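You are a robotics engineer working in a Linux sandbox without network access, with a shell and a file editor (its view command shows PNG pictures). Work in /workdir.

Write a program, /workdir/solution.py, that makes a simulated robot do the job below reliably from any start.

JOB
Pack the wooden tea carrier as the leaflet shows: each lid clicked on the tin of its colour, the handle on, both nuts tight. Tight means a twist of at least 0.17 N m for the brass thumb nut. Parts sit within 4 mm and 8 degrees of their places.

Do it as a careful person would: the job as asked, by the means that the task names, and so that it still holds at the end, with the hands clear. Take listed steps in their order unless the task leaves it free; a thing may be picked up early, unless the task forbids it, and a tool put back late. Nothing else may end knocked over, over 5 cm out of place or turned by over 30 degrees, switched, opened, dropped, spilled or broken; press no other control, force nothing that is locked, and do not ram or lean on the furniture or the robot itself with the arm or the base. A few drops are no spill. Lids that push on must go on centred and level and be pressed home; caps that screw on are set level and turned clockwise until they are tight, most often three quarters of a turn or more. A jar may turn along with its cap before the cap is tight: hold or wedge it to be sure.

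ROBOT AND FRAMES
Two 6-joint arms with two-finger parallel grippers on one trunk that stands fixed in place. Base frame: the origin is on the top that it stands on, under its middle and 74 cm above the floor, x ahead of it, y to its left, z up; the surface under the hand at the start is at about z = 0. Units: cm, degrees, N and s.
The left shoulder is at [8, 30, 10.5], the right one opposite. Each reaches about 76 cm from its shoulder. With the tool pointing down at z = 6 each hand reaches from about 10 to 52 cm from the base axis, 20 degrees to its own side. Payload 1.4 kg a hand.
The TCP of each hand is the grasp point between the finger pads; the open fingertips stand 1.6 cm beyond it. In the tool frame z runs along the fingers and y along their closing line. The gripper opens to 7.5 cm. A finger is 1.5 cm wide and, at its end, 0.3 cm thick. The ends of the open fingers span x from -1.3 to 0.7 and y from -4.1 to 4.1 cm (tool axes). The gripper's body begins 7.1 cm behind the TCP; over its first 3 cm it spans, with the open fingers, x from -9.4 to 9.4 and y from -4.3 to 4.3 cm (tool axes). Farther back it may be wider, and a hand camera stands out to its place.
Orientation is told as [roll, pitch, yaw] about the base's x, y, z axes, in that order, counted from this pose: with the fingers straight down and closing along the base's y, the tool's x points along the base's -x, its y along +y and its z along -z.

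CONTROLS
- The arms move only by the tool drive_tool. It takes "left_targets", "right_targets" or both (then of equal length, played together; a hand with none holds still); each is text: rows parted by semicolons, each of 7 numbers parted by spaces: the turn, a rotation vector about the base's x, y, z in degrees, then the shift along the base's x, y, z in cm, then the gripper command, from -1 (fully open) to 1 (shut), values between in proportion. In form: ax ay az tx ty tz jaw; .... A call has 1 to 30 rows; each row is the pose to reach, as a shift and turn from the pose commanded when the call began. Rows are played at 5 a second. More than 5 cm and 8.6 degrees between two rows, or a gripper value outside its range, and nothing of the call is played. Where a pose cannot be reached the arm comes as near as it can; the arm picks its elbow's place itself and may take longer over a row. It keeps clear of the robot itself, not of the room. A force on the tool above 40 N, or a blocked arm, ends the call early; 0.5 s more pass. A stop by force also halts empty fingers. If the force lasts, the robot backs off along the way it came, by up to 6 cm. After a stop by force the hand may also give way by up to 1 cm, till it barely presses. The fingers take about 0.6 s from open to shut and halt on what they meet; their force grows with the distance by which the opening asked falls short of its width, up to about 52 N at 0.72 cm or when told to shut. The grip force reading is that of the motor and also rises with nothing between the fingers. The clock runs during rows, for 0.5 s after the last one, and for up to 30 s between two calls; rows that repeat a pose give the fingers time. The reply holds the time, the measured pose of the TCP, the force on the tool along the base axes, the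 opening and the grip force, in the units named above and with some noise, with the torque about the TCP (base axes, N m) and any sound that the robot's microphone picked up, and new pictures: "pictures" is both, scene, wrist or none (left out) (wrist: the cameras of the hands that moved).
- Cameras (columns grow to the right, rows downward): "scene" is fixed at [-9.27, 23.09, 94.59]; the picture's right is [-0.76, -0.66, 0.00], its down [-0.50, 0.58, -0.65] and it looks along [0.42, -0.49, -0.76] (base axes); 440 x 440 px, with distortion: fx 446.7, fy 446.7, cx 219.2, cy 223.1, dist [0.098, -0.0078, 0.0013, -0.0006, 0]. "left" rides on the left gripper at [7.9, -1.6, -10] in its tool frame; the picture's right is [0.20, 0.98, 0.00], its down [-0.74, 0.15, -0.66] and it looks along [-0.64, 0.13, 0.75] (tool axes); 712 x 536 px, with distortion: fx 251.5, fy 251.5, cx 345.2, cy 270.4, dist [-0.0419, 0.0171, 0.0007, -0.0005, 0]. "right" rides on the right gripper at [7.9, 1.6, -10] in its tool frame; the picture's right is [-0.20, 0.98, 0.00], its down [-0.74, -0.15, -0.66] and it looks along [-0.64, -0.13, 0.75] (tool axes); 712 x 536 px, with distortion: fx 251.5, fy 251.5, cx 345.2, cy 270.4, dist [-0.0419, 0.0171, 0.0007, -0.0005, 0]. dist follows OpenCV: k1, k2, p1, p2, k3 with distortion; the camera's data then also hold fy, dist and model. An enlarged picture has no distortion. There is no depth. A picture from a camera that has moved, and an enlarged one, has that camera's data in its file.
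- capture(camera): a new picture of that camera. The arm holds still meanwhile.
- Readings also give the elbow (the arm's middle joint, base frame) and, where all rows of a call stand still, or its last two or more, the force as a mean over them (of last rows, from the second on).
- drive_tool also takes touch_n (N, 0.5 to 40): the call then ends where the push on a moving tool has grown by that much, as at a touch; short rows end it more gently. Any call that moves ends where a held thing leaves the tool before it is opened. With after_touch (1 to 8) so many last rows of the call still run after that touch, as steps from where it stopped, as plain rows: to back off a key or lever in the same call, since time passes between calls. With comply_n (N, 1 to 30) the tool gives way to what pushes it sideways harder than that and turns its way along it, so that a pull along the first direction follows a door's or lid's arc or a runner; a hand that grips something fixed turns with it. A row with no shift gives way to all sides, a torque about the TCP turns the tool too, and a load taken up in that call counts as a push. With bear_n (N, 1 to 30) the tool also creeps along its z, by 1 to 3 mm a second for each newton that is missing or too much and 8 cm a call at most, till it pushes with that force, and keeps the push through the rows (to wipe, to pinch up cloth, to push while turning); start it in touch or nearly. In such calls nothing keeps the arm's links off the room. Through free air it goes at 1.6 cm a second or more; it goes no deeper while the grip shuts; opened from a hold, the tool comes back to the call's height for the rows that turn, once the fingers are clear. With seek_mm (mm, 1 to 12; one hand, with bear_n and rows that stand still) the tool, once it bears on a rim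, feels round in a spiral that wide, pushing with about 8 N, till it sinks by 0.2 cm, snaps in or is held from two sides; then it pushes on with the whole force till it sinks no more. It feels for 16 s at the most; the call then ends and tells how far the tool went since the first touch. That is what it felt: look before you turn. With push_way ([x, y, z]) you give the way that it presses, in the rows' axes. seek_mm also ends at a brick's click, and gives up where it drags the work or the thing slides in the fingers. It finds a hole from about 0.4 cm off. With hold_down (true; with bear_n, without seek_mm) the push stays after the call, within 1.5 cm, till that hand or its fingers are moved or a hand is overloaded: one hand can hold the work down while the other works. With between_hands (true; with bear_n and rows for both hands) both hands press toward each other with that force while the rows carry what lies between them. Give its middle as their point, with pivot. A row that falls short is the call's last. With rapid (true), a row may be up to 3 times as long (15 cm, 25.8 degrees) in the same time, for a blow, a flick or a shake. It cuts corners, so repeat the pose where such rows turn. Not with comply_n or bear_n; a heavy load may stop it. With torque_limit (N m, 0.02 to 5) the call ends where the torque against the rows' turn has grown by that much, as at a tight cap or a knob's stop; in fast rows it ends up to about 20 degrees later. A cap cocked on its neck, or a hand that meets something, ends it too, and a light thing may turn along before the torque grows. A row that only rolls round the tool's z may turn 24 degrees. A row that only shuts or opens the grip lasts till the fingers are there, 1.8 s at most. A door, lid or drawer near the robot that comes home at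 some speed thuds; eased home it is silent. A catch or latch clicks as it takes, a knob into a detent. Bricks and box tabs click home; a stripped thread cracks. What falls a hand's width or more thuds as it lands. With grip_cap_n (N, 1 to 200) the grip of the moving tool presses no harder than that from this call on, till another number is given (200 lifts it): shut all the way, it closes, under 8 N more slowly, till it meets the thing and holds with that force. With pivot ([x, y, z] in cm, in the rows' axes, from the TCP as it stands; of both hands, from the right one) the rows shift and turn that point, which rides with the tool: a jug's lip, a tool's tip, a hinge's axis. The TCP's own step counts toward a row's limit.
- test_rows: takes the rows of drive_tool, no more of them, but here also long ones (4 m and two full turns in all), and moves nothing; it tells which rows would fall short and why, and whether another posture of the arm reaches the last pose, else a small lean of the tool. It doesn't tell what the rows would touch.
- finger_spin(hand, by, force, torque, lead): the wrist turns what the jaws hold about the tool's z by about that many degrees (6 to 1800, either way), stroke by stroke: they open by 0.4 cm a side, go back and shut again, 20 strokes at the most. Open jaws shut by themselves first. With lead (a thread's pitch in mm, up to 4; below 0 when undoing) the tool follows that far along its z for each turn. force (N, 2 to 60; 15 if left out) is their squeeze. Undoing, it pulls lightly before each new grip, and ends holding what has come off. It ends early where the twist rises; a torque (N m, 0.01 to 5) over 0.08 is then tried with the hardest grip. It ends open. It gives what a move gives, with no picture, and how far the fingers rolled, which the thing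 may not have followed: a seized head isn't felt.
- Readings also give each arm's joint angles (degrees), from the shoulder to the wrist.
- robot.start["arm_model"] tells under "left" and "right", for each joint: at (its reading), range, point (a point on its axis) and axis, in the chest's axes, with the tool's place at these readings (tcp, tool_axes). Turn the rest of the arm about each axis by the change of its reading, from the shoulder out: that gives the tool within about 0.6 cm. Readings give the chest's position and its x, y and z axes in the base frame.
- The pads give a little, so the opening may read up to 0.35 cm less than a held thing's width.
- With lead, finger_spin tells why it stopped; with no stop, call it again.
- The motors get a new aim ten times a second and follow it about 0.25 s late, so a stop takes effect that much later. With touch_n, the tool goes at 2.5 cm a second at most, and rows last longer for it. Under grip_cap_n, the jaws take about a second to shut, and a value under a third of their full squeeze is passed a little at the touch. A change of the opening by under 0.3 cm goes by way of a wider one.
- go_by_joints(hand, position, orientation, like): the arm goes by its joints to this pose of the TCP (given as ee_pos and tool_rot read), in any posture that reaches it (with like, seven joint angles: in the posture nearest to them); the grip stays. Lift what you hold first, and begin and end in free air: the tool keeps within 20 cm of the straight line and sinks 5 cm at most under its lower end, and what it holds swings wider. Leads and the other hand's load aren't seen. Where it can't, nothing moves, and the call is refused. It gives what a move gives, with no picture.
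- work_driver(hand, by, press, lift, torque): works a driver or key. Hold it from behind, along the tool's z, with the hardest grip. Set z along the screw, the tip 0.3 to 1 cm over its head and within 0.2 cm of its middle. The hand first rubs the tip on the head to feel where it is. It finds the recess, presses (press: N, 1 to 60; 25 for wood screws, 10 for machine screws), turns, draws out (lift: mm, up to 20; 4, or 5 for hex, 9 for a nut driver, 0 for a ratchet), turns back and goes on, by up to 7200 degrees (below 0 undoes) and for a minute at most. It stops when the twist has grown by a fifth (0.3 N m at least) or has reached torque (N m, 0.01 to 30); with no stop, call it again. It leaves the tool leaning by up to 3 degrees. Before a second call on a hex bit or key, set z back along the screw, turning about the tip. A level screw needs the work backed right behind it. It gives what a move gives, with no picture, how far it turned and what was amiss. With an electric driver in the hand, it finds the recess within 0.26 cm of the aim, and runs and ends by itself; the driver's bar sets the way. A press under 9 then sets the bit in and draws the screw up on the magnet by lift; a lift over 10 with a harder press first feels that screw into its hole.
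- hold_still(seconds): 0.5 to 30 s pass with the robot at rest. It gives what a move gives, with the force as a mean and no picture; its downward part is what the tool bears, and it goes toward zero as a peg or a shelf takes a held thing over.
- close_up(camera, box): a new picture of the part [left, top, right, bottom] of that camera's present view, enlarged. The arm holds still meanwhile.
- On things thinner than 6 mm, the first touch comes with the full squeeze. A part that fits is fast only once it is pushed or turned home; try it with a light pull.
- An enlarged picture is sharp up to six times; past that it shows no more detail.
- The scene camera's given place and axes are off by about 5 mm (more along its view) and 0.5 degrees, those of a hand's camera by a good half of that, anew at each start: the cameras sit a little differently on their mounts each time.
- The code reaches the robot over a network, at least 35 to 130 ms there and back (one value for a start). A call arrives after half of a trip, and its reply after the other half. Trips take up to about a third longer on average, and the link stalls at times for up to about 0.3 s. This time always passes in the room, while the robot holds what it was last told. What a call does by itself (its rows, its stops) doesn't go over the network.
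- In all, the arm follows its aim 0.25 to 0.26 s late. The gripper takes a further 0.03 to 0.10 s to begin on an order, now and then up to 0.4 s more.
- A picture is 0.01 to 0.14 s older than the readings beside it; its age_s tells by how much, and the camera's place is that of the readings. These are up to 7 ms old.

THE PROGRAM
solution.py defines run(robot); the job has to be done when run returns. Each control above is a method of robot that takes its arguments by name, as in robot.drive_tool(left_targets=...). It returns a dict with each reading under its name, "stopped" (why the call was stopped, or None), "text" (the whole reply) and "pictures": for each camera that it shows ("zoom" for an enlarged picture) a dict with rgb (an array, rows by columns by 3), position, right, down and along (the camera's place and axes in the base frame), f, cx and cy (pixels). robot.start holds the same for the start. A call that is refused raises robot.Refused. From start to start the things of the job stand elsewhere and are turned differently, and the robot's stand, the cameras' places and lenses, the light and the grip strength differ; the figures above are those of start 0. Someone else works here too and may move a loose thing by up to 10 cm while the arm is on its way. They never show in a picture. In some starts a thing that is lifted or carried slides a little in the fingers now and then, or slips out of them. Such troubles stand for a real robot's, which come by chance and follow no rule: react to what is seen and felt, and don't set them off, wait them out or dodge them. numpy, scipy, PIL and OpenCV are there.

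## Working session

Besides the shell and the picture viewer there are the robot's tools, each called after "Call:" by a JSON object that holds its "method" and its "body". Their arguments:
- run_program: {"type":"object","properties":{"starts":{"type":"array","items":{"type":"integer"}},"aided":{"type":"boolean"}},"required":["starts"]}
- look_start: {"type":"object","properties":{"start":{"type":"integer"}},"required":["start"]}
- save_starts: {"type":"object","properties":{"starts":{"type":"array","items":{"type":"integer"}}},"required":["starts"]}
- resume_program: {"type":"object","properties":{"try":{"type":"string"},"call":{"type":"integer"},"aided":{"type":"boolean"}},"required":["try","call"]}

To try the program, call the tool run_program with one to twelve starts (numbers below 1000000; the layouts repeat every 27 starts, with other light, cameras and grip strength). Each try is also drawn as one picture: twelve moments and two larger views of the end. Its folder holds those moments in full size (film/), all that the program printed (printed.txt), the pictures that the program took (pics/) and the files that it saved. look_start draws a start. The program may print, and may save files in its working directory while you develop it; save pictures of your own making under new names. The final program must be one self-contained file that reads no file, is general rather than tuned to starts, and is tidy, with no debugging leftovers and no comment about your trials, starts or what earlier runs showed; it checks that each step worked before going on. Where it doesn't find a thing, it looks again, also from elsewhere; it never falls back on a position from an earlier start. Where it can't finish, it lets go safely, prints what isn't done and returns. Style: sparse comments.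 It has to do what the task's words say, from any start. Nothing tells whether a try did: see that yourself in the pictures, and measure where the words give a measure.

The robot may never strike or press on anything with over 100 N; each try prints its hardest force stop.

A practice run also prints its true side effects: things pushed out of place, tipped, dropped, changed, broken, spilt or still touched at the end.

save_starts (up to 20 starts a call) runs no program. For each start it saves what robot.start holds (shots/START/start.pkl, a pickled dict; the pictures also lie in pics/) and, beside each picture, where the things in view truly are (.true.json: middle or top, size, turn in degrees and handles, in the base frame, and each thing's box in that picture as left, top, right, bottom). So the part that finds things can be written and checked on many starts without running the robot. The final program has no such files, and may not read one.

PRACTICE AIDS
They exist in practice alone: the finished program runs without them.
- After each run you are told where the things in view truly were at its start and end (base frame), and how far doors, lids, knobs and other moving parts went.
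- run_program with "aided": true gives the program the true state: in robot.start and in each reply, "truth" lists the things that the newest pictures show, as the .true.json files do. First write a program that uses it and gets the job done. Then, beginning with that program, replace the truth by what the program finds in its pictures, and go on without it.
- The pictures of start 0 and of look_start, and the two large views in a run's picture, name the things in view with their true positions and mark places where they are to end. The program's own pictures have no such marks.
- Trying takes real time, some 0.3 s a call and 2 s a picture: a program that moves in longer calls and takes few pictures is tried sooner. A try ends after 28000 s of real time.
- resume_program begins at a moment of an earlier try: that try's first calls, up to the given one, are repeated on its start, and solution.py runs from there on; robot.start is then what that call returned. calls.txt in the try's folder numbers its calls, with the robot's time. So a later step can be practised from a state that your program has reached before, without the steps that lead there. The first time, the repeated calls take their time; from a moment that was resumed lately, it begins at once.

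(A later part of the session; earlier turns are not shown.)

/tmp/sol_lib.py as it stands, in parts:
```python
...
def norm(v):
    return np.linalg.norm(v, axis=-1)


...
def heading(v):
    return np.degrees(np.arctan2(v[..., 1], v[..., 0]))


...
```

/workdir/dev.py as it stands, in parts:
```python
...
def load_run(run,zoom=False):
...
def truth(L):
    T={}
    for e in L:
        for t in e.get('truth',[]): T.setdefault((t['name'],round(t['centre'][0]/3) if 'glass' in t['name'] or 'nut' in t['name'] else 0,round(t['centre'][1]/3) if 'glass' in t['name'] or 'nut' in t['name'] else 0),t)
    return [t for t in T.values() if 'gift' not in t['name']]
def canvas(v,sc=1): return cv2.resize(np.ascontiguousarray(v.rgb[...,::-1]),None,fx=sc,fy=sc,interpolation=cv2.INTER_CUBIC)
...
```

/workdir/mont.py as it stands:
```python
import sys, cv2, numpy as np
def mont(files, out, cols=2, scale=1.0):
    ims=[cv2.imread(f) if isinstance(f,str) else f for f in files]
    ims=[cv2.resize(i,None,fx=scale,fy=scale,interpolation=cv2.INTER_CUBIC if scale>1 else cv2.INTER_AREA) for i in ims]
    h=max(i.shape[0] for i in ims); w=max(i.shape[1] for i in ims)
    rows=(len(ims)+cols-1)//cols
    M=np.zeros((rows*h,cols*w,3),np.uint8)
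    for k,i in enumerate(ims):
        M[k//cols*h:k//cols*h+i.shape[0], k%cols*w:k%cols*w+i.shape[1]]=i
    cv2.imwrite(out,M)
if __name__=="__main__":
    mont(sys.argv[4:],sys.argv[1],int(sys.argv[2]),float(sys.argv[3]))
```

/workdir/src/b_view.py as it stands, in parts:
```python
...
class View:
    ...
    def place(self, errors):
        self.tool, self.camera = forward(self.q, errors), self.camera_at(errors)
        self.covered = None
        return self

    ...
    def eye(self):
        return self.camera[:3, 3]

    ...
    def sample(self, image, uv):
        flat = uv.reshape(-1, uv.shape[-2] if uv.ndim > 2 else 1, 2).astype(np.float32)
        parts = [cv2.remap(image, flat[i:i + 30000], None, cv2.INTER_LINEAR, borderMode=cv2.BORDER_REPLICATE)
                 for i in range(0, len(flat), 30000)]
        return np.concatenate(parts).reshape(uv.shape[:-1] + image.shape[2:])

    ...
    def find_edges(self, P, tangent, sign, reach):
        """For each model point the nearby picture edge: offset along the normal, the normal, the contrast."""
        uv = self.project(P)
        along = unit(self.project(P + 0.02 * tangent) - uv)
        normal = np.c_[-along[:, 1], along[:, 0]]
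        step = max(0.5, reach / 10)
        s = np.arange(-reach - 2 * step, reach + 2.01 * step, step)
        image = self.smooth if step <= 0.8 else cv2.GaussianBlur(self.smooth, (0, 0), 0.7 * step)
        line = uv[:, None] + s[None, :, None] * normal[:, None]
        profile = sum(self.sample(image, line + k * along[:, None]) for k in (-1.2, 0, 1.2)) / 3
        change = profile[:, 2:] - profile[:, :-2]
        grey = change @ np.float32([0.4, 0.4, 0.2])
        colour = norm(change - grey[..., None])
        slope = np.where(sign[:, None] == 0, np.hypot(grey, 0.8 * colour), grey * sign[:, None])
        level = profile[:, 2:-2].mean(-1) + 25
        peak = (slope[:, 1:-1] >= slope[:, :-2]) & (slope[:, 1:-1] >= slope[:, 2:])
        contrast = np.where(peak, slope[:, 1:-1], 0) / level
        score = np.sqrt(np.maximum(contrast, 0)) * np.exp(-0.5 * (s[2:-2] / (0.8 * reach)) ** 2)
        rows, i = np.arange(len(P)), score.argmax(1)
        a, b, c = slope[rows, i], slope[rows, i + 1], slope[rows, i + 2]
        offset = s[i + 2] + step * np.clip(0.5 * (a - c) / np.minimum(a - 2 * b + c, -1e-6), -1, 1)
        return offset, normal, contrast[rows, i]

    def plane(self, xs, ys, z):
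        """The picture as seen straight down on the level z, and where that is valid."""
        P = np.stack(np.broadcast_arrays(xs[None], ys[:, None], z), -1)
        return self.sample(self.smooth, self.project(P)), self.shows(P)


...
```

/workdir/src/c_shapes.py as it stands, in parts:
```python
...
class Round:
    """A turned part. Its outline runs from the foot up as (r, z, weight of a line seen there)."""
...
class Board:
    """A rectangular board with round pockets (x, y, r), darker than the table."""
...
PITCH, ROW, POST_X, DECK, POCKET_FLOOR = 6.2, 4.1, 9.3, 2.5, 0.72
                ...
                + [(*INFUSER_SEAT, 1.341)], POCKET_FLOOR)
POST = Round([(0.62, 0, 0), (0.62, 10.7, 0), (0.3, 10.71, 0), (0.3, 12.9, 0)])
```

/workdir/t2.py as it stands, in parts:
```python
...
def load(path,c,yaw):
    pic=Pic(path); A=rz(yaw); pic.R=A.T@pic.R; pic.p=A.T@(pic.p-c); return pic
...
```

```bash
cd /workdir && sed -i "s/^for j in st.*/print(st['arm_model']['right'])/" t9.py && python3 t9.py
```

```text
{'at': [-55.48, 2.0, 0.0, 101.22, 76.57, 90.59, -55.42], 'range': [[-148.0, 173.0], [-88.0, 118.0], [0.0, 0.0], [2.0, 175.0], [-88.0, 88.0], [2.0, 178.0], [-118.0, 118.0]], 'point': [[6.0, -30.0, -4.09], [7.14, -31.65, 0.0], [7.14, -31.65, 0.0], [7.66, -32.41, 26.39], [21.95, -53.19, 26.63], [24.2, -56.47, 19.24], [21.94, -53.24, 15.7]], 'axis': [[0.0, 0.0, 1.0], [0.824, 0.5667, 0.0], [0.0, 0.0, 0.0], [0.824, 0.5667, 0.0], [0.824, 0.5667, 0.0], [-0.5667, 0.8239, -0.0037], [-0.0064, -0.0088, -0.9999]], 'slides': [False, False, False, False, False, False, False], 'tcp': [17.46, -53.35, 2.62], 'tool_axes': [[-1.0, 0.0012, 0.0063], [0.0011, 1.0, -0.0088], [-0.0064, -0.0088, -0.9999]]}
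z 2
  rel 0 9:0 11:0 13:0 15:0 17:0 19:0 22:0 26:0 30:0 33:0 36:0 40:0 44:0 48:4 52:13.5 58:27 63:38.5
  rel 45 9:0 11:0 13:0 15:0 17:0 19:0 22:0 26:0 30:0 33:0 36:0 40:0 44:0 48:1 52:10.5 58:24.5 63:36
  rel 90 9:0 11:0 13:0 15:0 17:0 19:0 22:0 26:0 30:0 33:0 36:0 40:0 44:0 48:0 52:3.5 58:17 63:28.5
  rel 115 9:0 11:0 13:0 15:0 17:0 19:0 22:0 26:0 30:0 33:0 36:0 40:0 44:0 48:0 52:0 58:12.5 63:24
z 7
  rel 0 9:0 11:0 13:0 15:0 17:0 19:0 22:0 26:0 30:0 33:0 36:0 40:0 44:1 48:8.5 52:18 58:31 63:99
  rel 45 9:0 11:0 13:0 15:0 17:0 19:0 22:0 26:0 30:0 33:0 36:0 40:0 44:0 48:6 52:15 58:28 63:39.5
  rel 90 9:0 11:0 13:0 15:0 17:0 19:0 22:0 26:0 30:0 33:0 36:0 40:0 44:0 48:0.5 52:7.5 58:21 63:32.5
  rel 115 9:0 11:0 13:0 15:0 17:0 19:0 22:0 26:0 30:0 33:0 36:0 40:0 44:0 48:0 52:4 58:16.5 63:28
z 13.5
  rel 0 9:0 11:0 13:0 15:0 17:0 19:0 22:0 26:0 30:0 33:0 36:0 40:4.5 44:9.5 48:16.5 52:25.5 58:37.5 63:99
  rel 45 9:0 11:0 13:0 15:0 17:0 19:0 22:0 26:0 30:0 33:0 36:0 40:2.5 44:8 48:14 52:22.5 58:35 63:99
  rel 90 9:12.5 11:2.5 13:0 15:0 17:0 19:0 22:0 26:0 30:0 33:0 36:0 40:0 44:3.5 48:8.5 52:15 58:27.5 63:38.5
  rel 115 9:25 11:10.5 13:2 15:0 17:0 19:0 22:0 26:0 30:0 33:0 36:0 40:0 44:1.5 48:6 52:11.5 58:23 63:34
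z 14.5
  rel 0 9:3 11:0 13:0 15:0 17:0 19:0 22:0 26:0 30:0 33:0 36:1.5 40:6 44:11 48:18 52:26.5 58:39 63:99
  rel 45 9:6.5 11:0 13:0 15:0 17:0 19:0 22:0 26:0 30:0 33:0 36:0 40:4.5 44:9.5 48:15.5 52:23.5 58:36 63:99
  rel 90 9:18 11:7.5 13:1.5 15:0 17:0 19:0 22:0 26:0 30:0 33:0 36:0 40:1 44:5 48:10 52:16.5 58:29 63:39.5
  rel 115 9:29 11:15 13:6.5 15:1 17:0 19:0 22:0 26:0 30:0 33:0 36:0 40:0 44:3 48:7.5 52:12.5 58:24.5 63:35
z 15.2
  rel 0 9:7 11:0.5 13:0 15:0 17:0 19:0 22:0 26:0 30:0 33:0 36:2.5 40:7 44:12.5 48:19 52:27.5 58:39.5 63:99
  rel 45 9:10 11:3 13:0 15:0 17:0 19:0 22:0 26:0 30:0 33:0 36:1.5 40:5.5 44:10.5 48:16 52:24.5 58:37 63:99
  rel 90 9:21 11:11 13:4.5 15:0 17:0 19:0 22:0 26:0 30:0 33:0 36:0 40:2 44:6 48:11 52:17.5 58:29.5 63:99
  rel 115 9:99 11:18 13:9.5 15:4 17:0 19:0 22:0 26:0 30:0 33:0 36:0 40:0.5 44:4 48:8 52:13.5 58:25 63:35.5
z 16
  rel 0 9:11 11:4.5 13:0.5 15:0 17:0 19:0 22:0 26:0 30:0 33:1.5 36:4 40:8.5 44:13.5 48:20.5 52:28.5 58:99 63:99
  rel 45 9:14 11:7 13:2 15:0 17:0 19:0 22:0 26:0 30:0 33:0.5 36:3 40:7 44:11.5 48:17.5 52:25.5 58:38 63:99
  rel 90 9:24.5 11:14.5 13:7.5 15:3 17:0 19:0 22:0 26:0 30:0 33:0 36:0.5 40:3.5 44:7.5 48:12 52:18.5 58:30.5 63:99
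  rel 115 9:99 11:21 13:12.5 15:6.5 17:2.5 19:0 22:0 26:0 30:0 33:0 36:0 40:2 44:5 48:9.5 52:14.5 58:26 63:36.5
0 [24.1, -17.6] -80.0 [21.9 27.1 20. ] bar [np.float64(0.0), np.float64(0.0)] nuts [[np.float64(0.0), np.float64(0.0), np.float64(0.0)], [np.float64(0.0), np.float64(0.0), np.float64(0.0)]]
1 [23.9, -30.5] -96.0 [17.9 20.8 19.5] bar [np.float64(0.0), np.float64(0.0)] nuts [[np.float64(0.0), np.float64(0.0), np.float64(0.0)], [np.float64(0.0), np.float64(0.0), np.float64(0.0)]]
2 [29.0, -30.5] -90.0 [23.  24.6 25. ] bar [np.float64(0.0), np.float64(0.0)] nuts [[np.float64(0.0), np.float64(0.0), np.float64(0.0)], [np.float64(0.0), np.float64(0.0), np.float64(0.0)]]
3 [27.1, -30.5] -90.0 [21.1 22.9 23.3] bar [np.float64(0.0), np.float64(0.0)] nuts [[np.float64(0.0), np.float64(0.0), np.float64(0.0)], [np.float64(0.0), np.float64(0.0), np.float64(0.0)]]
4 [22.5, -35.9] -93.0 [17.5 17.3 22.1] bar [np.float64(0.0), np.float64(0.0)] nuts [[np.float64(0.0), np.float64(0.0), np.float64(0.0)], [np.float64(0.0), np.float64(0.0), np.float64(0.0)]]
5 [22.1, -31.4] 92.0 [16.2 19.6 17.6] bar [np.float64(0.0), np.float64(0.0)] nuts [[np.float64(0.0), np.float64(0.0), np.float64(0.0)], [np.float64(0.0), np.float64(0.0), np.float64(0.0)]]
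6 [24.9, -28.9] -74.0 [18.9 19.2 22.9] bar [np.float64(0.0), np.float64(0.0)] nuts [[np.float64(0.0), np.float64(0.0), np.float64(0.0)], [np.float64(0.0), np.float64(0.0), np.float64(0.0)]]
7 [26.9, -28.8] -88.0 [20.9 23.1 22.7] bar [np.float64(0.0), np.float64(0.0)] nuts [[np.float64(0.0), np.float64(0.0), np.float64(0.0)], [np.float64(0.0), np.float64(0.0), np.float64(0.0)]]
8 [22.0, -22.3] -90.0 [17.8 23.3 16.1] bar [np.float64(0.0), np.float64(0.0)] nuts [[np.float64(0.0), np.float64(0.0), np.float64(0.0)], [np.float64(0.0), np.float64(0.0), np.float64(0.0)]]
9 [29.0, -30.5] -90.0 [23.  24.6 25. ] bar [np.float64(0.0), np.float64(0.0)] nuts [[np.float64(0.0), np.float64(0.0), np.float64(0.0)], [np.float64(0.0), np.float64(0.0), np.float64(0.0)]]
10 [24.2, -20.4] -97.0 [20.6 27.  17.1] bar [np.float64(0.0), np.float64(0.0)] nuts [[np.float64(0.0), np.float64(0.0), np.float64(0.0)], [np.float64(0.0), np.float64(0.0), np.float64(0.0)]]
11 [25.0, -31.0] -85.0 [19.  20.  22.3] bar [np.float64(0.0), np.float64(0.0)] nuts [[np.float64(0.0), np.float64(0.0), np.float64(0.0)], [np.float64(0.0), np.float64(0.0), np.float64(0.0)]]
12 [19.3, -20.7] -90.0 [16.2 22.9 13.3] bar [np.float64(1.5), np.float64(0.0)] nuts [[np.float64(0.0), np.float64(0.0), np.float64(0.0)], [np.float64(0.0), np.float64(0.0), np.float64(0.0)]]
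13 [25.1, -30.5] -77.0 [19.1 19.  23.2] bar [np.float64(0.0), np.float64(0.0)] nuts [[np.float64(0.0), np.float64(0.0), np.float64(0.0)], [np.float64(0.0), np.float64(0.0), np.float64(0.0)]]
14 [20.9, -15.4] 86.0 [20.9 15.2 28.5] bar [np.float64(0.0), 99] nuts [[np.float64(0.0), np.float64(0.0), np.float64(0.0)], [np.float64(0.0), np.float64(0.0), np.float64(0.0)]]
15 [24.5, -35.0] -92.0 [19.2 19.3 23.1] bar [np.float64(0.0), np.float64(0.0)] nuts [[np.float64(0.0), np.float64(0.0), np.float64(0.0)], [np.float64(0.0), np.float64(0.0), np.float64(0.0)]]
16 [24.1, -29.9] -79.0 [18.1 18.8 21.8] bar [np.float64(0.0), np.float64(0.0)] nuts [[np.float64(0.0), np.float64(0.0), np.float64(0.0)], [np.float64(0.0), np.float64(0.0), np.float64(0.0)]]
17 [29.0, -30.5] -90.0 [23.  24.6 25. ] bar [np.float64(0.0), np.float64(0.0)] nuts [[np.float64(0.0), np.float64(0.0), np.float64(0.0)], [np.float64(0.0), np.float64(0.0), np.float64(0.0)]]
18 [29.0, -30.5] -90.0 [23.  24.6 25. ] bar [np.float64(0.0), np.float64(0.0)] nuts [[np.float64(0.0), np.float64(0.0), np.float64(0.0)], [np.float64(0.0), np.float64(0.0), np.float64(0.0)]]
19 [28.2, -30.3] -88.0 [22.2 23.7 24.5] bar [np.float64(0.0), np.float64(0.0)] nuts [[np.float64(0.0), np.float64(0.0), np.float64(0.0)], [np.float64(0.0), np.float64(0.0), np.float64(0.0)]]
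20 [22.6, -24.0] -89.0 [17.7 22.5 17.1] bar [np.float64(0.0), np.float64(0.0)] nuts [[np.float64(0.0), np.float64(0.0), np.float64(0.0)], [np.float64(0.0), np.float64(0.0), np.float64(0.0)]]
21 [22.1, -25.0] -89.0 [16.9 21.4 16.8] bar [np.float64(0.0), np.float64(0.0)] nuts [[np.float64(0.0), np.float64(0.0), np.float64(0.0)], [np.float64(0.0), np.float64(0.0), np.float64(0.0)]]
22 [22.9, -25.6] -81.0 [17.5 20.6 19. ] bar [np.float64(0.0), np.float64(0.0)] nuts [[np.float64(0.0), np.float64(0.0), np.float64(0.0)], [np.float64(0.0), np.float64(0.0), np.float64(0.0)]]
23 [26.8, -28.9] -91.0 [20.8 23.4 22.2] bar [np.float64(0.0), np.float64(0.0)] nuts [[np.float64(0.0), np.float64(0.0), np.float64(0.0)], [np.float64(0.0), np.float64(0.0), np.float64(0.0)]]
24 [22.8, -35.0] -90.0 [17.5 17.3 22.1] bar [np.float64(0.0), np.float64(0.0)] nuts [[np.float64(0.0), np.float64(0.0), np.float64(0.0)], [np.float64(0.0), np.float64(0.0), np.float64(0.0)]]
25 [22.7, -34.0] -93.0 [17.2 18.  21. ] bar [np.float64(0.0), np.float64(0.0)] nuts [[np.float64(0.0), np.float64(0.0), np.float64(0.0)], [np.float64(0.0), np.float64(0.0), np.float64(0.0)]]
26 [24.0, -35.5] -90.0 [18.8 18.4 23.3] bar [np.float64(0.0), np.float64(0.0)] nuts [[np.float64(0.0), np.float64(0.0), np.float64(0.0)], [np.float64(0.0), np.float64(0.0), np.float64(0.0)]]
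```

```bash
cd /workdir && python3 - <<'E'
from dev import *
L,V=load_run('runs/006_start12')
print({k:v for k,v in L[3].items() if k not in('truth',)})
mont([canvas(v) for v in V],'v/a.png',4,0.68)
E
```

```text
{'stopped': None, 'text': "time_s: 6.1\nleft_ee_pos: [39.88, 29.79, 11.64]\nleft_tool_rot: [-0.1, -0.2, 0.1]\nleft_force: [0.4, 0.5, 0.2]\nleft_wrist_torque: [-0.01, 0.03, 0.01]\nleft_grip_width: 7.49\nleft_grip_force: 0.0\nleft_joint angles: [0.2, 24.6, 0.0, 76.4, 78.8, 89.9, 0.3]\nleft_elbow: [19.13, 29.99, 34.44]\nright_ee_pos: [14.35, -44.34, 19.3]\nright_tool_rot: [0.1, -9.9, -60.1]\nright_force: [0.0, 0.3, 0.1]\nright_wrist_torque: [-0.04, 0.01, -0.02]\nright_grip_width: 7.5\nright_grip_force: 0.2\nright_joint angles: [-60.0, -19.8, 0.0, 104.1, 85.8, 89.9, 0.1]\nright_elbow: [2.44, -23.95, 35.39]\nright joints allow a turn about the tool's z of: [90.0, -90.0]\nchest position: [-0.0, -0.0, 10.51]\nchest axes: [[1.0, 0.0, 0.0], [0.0, 1.0, 0.0], [0.0, 0.0, 1.0]]", 'time_s': 6.1, 'left_ee_pos': [39.88, 29.79, 11.64], 'left_tool_rot': [-0.1, -0.2, 0.1], 'left_force': [0.4, 0.5, 0.2], 'left_wrist_torque': [-0.01, 0.03, 0.01], 'left_grip_width': 7.49, 'left_grip_force': 0.0, 'left_joint angles': [0.2, 24.6, 0.0, 76.4, 78.8, 89.9, 0.3], 'left_elbow': [19.13, 29.99, 34.44], 'right_ee_pos': [14.35, -44.34, 19.3], 'right_tool_rot': [0.1, -9.9, -60.1], 'right_force': [0.0, 0.3, 0.1], 'right_wrist_torque': [-0.04, 0.01, -0.02], 'right_grip_width': 7.5, 'right_grip_force': 0.2, 'right_joint angles': [-60.0, -19.8, 0.0, 104.1, 85.8, 89.9, 0.1], 'right_elbow': [2.44, -23.95, 35.39], "right joints allow a turn about the tool's z of": [90.0, -90.0], 'chest position': [-0.0, -0.0, 10.51], 'chest axes': [[1.0, 0.0, 0.0], [0.0, 1.0, 0.0], [0.0, 0.0, 1.0]], 'pictures': {'right':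 {'position': array([ 11.07, -35.35,  27.91]), 'right': array([0.948, 0.315, 0.035]), 'down': array([ 0.173, -0.609,  0.774]), 'along': array([ 0.265, -0.728, -0.632]), 'f': 251.5, 'cx': 345.2, 'cy': 270.4, 'fy': 251.5, 'dist': array([-0.042,  0.017,  0.001, -0.001,  0.   ]), 'model': 'radial', 'age_s': 0.044}}, 'call': 3, 'name': 'drive_tool', 'kw': {'right_targets': '-0.000 0.000 7.000 2.020 -0.053 0.000 -1.000;-0.000 -0.000 14.000 4.031 0.141 0.000 -1.000;-0.000 -0.000 21.000 6.004 0.578 0.000 -1.000;-0.000 0.000 28.000 7.908 1.253 0.000 -1.000;-0.000 -0.000 35.000 9.717 2.154 0.000 -1.000;-0.000 -0.000 35.000 9.717 2.154 0.000 -1.000', 'pictures': 'wrist'}, 'cmd': (array([ 14.274, -44.332,  19.407]), array([[-0.492,  0.866,  0.087],
       [ 0.853,  0.5  , -0.15 ],
       [-0.174,  0.   , -0.985]]))}
```

View /workdir/v/a.png

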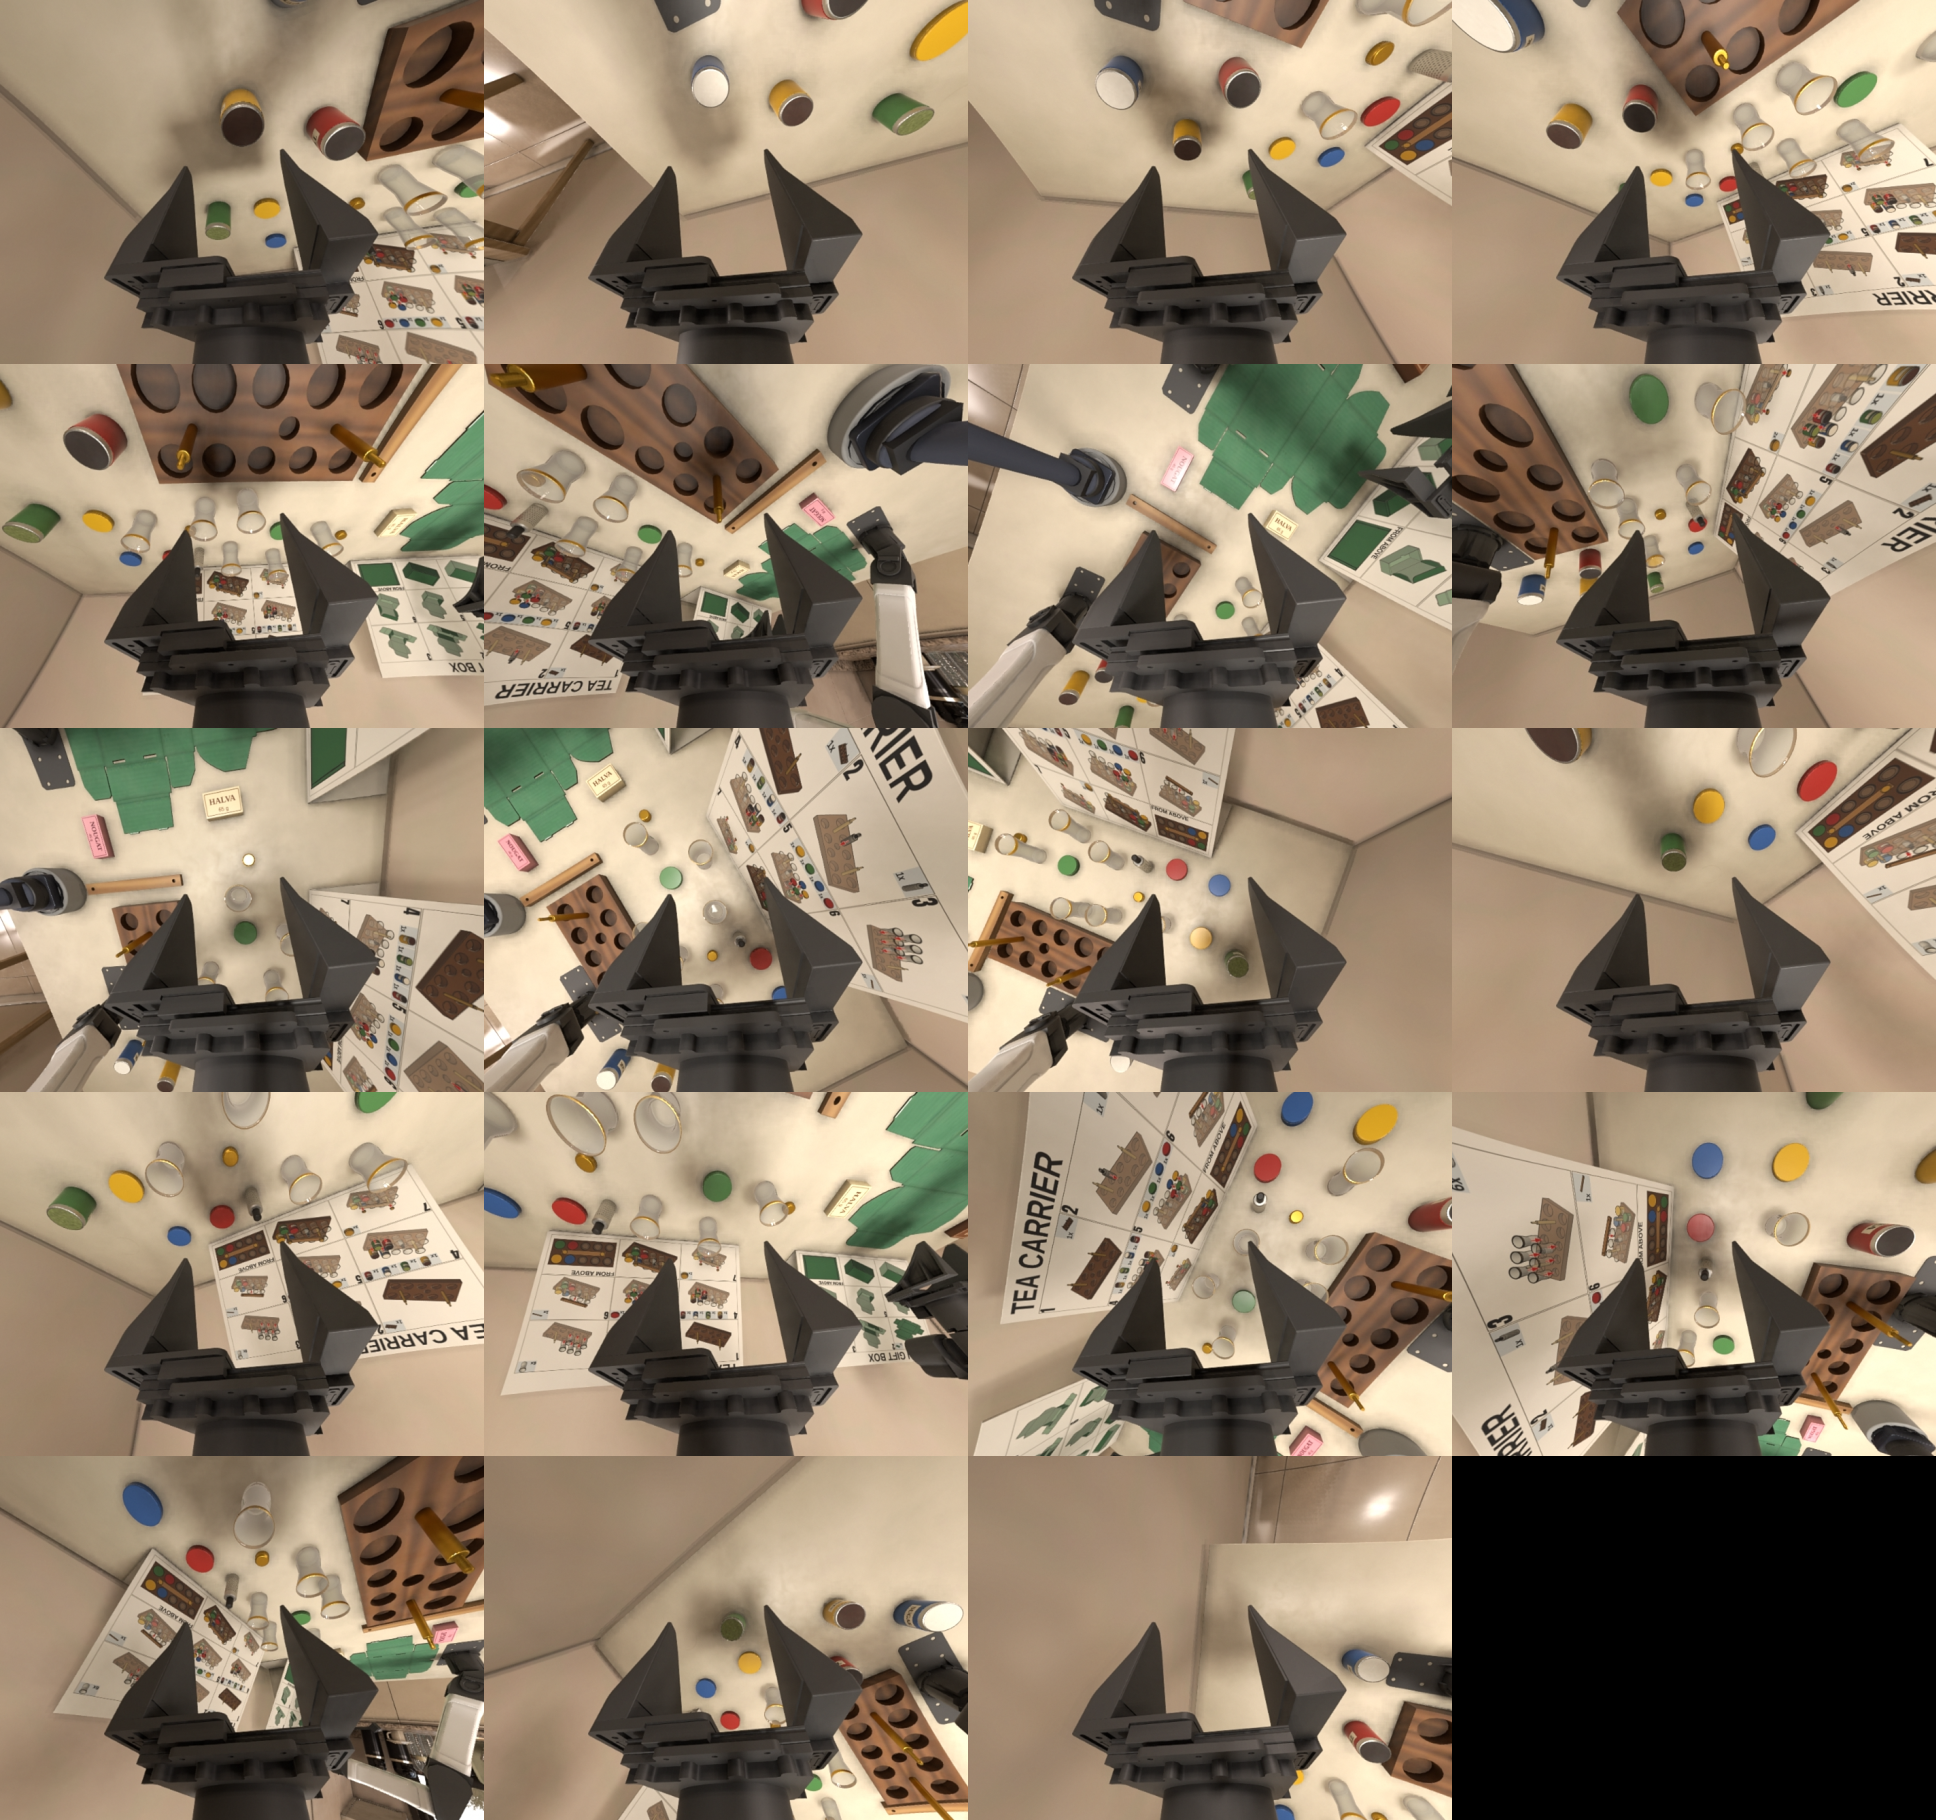

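```bash
cd /workdir && python3 - <<'E'
import re
s=open('src/b_view.py').read()
old=s[s.index("        profile = sum(self.sample"):s.index("        change = profile[:, 2:]")]
new='''        left, middle, right = (self.sample(image, line + k * along[:, None]) for k in (-1.2, 0, 1.2))
        profile = (left + middle + right) / 3
'''
s=s.replace(old,new)
s=s.replace('''        contrast = np.where(peak, slope[:, 1:-1], 0) / level
''','''        peak &= norm(right - left)[:, 2:-2] / 2.4 < 0.6 * norm(change)[:, 1:-1] / (2 * step)
        contrast = np.where(peak, slope[:, 1:-1], 0) / level
''')
open('src/b_view.py','w').write(s)
s=open('src/c_shapes.py').read()
s=s[:s.index("POST = Round")]+'''POST = Round([(0.61, DECK, 0), (0.61, 10.7, 0.5), (0.29, 10.71, 0), (0.29, 12.75, 0), (0.19, 12.85, 0.3)], foot=0)
GLASS = Round([(1.75, 0, 0), (1.89, 0.25, 0), (1.935, 1.6, 0), (1.71, 4.1, 0), (2.0, 5.8, 0), (2.26, 7.03, 1),
               (2.35, 7.63, 1)], sides=0.6, foot=0.6)
TIN = Round([(2.35, 0, 0), (2.35, 5.0, 1), (2.25, 5.01, 0), (2.24, 5.55, 0), (2.17, 5.7, 0.6)])
LID = Round([(2.6, 0, 0), (2.6, 1.04, 0.3), (2.5, 1.19, 0.3)])
INFUSER = Round([(1.26, 0, 0), (1.26, 5.52, 0.6), (0.98, 5.8, 0), (0.69, 5.81, 1), (0.69, 7.62, 0), (0.55, 7.78, 0)])
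NUT = Round([(1.23, 0, 0), (1.22, 1.05, 0.4), (1.04, 1.31, 0.6)])
BAR = Board(21.6, 2.4, 1.3, [(-POST_X, 0, 0.38), (POST_X, 0, 0.38)], 0)
'''
open('src/c_shapes.py','w').write(s)
E
cat > t10.py <<'E'
from dev import *
def ring_kernel(r,cell):
    n=int(r/cell)+3; g=np.stack(np.meshgrid(*[np.arange(-n,n+1)*cell]*2),-1)
    w=np.exp(-0.5*((norm(g)-r)/(0.6*cell))**2); a=2*np.radians(heading(g)); w/=w.sum()
    return [k.astype(np.float32) for k in (w,w*np.cos(a),w*np.sin(a))]
def ring_map(view,xs,ys,z,r):
    cell=xs[1]-xs[0]
    im,valid=view.plane(xs,ys,z)
    gx,gy=(cv2.Sobel(im,cv2.CV_32F,*d)/8/(im.mean(-1,keepdims=True)+25) for d in((1,0),(0,1)))
    xx,yy,xy=(gx*gx).sum(-1),(gy*gy).sum(-1),(gx*gy).sum(-1)
    e=valid/(xx+yy+0.03**2); k=ring_kernel(r,cell)
    f=lambda a,k:cv2.filter2D(a.astype(np.float32),-1,k,borderType=cv2.BORDER_CONSTANT)
    return f((xx-yy)*e,k[1])+f(2*xy*e,k[2]),f(valid,k[0])
run=sys.argv[1]
L,V=load_run(run); cal=pickle.load(open(run+'/cal.pkl','rb'))
xs,ys=np.arange(-12,72,.2),np.arange(-78,18,.2); ims=[]
t=time.time()
for z,r in((7.5,2.3),(5.6,2.2),(1.0,2.55),(1.0,1.17),(7.3,.69)):
    S=W=0
    for v in V[1:]:
        v.place(cal.errors); s,c=ring_map(v,xs,ys,z,r)
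        d=norm(np.stack(np.broadcast_arrays(xs[None],ys[:,None],z),-1)-v.eye); w=np.minimum(1,(28/d)**3)*(v.eye[2]-z)/d
        S=S+w*cv2.dilate(s,np.ones((3,3))); W=W+w*c
    m=S/(W+.25); im=cv2.applyColorMap(np.clip(m*300,0,255).astype(np.uint8),cv2.COLORMAP_INFERNO)
    ims.append(im[::-1])
print(time.time()-t)
mont(ims,'v/a.png',3,1.4)
for x in truth(L): print(x['name'],x['centre'])
E
python3 t10.py runs/006_start12
```

```text
17.430432319641113
wooden tea carrier [19.3, -20.7, 6.5]
tea glass [39.7, -4.8, 3.8]
tea glass [32.7, -30.1, 3.8]
tea glass [35.3, -42.4, 3.8]
tea glass [31.2, -22.2, 3.8]
tea glass [48.9, -14.2, 3.8]
tea glass [45.4, -25.6, 3.8]
red tin [20.4, -42.1, 2.9]
blue tin [5.5, -45.7, 2.9]
green tin [33.5, -61.4, 2.9]
yellow tin [15.5, -52.6, 2.9]
tea infuser [46.8, -33.5, 3.9]
wooden handle bar [17.1, -0.5, 0.7]
red lid [48.8, -40.7, 0.6]
blue lid [48.8, -51.7, 0.6]
green lid [40.2, -13.7, 0.6]
```

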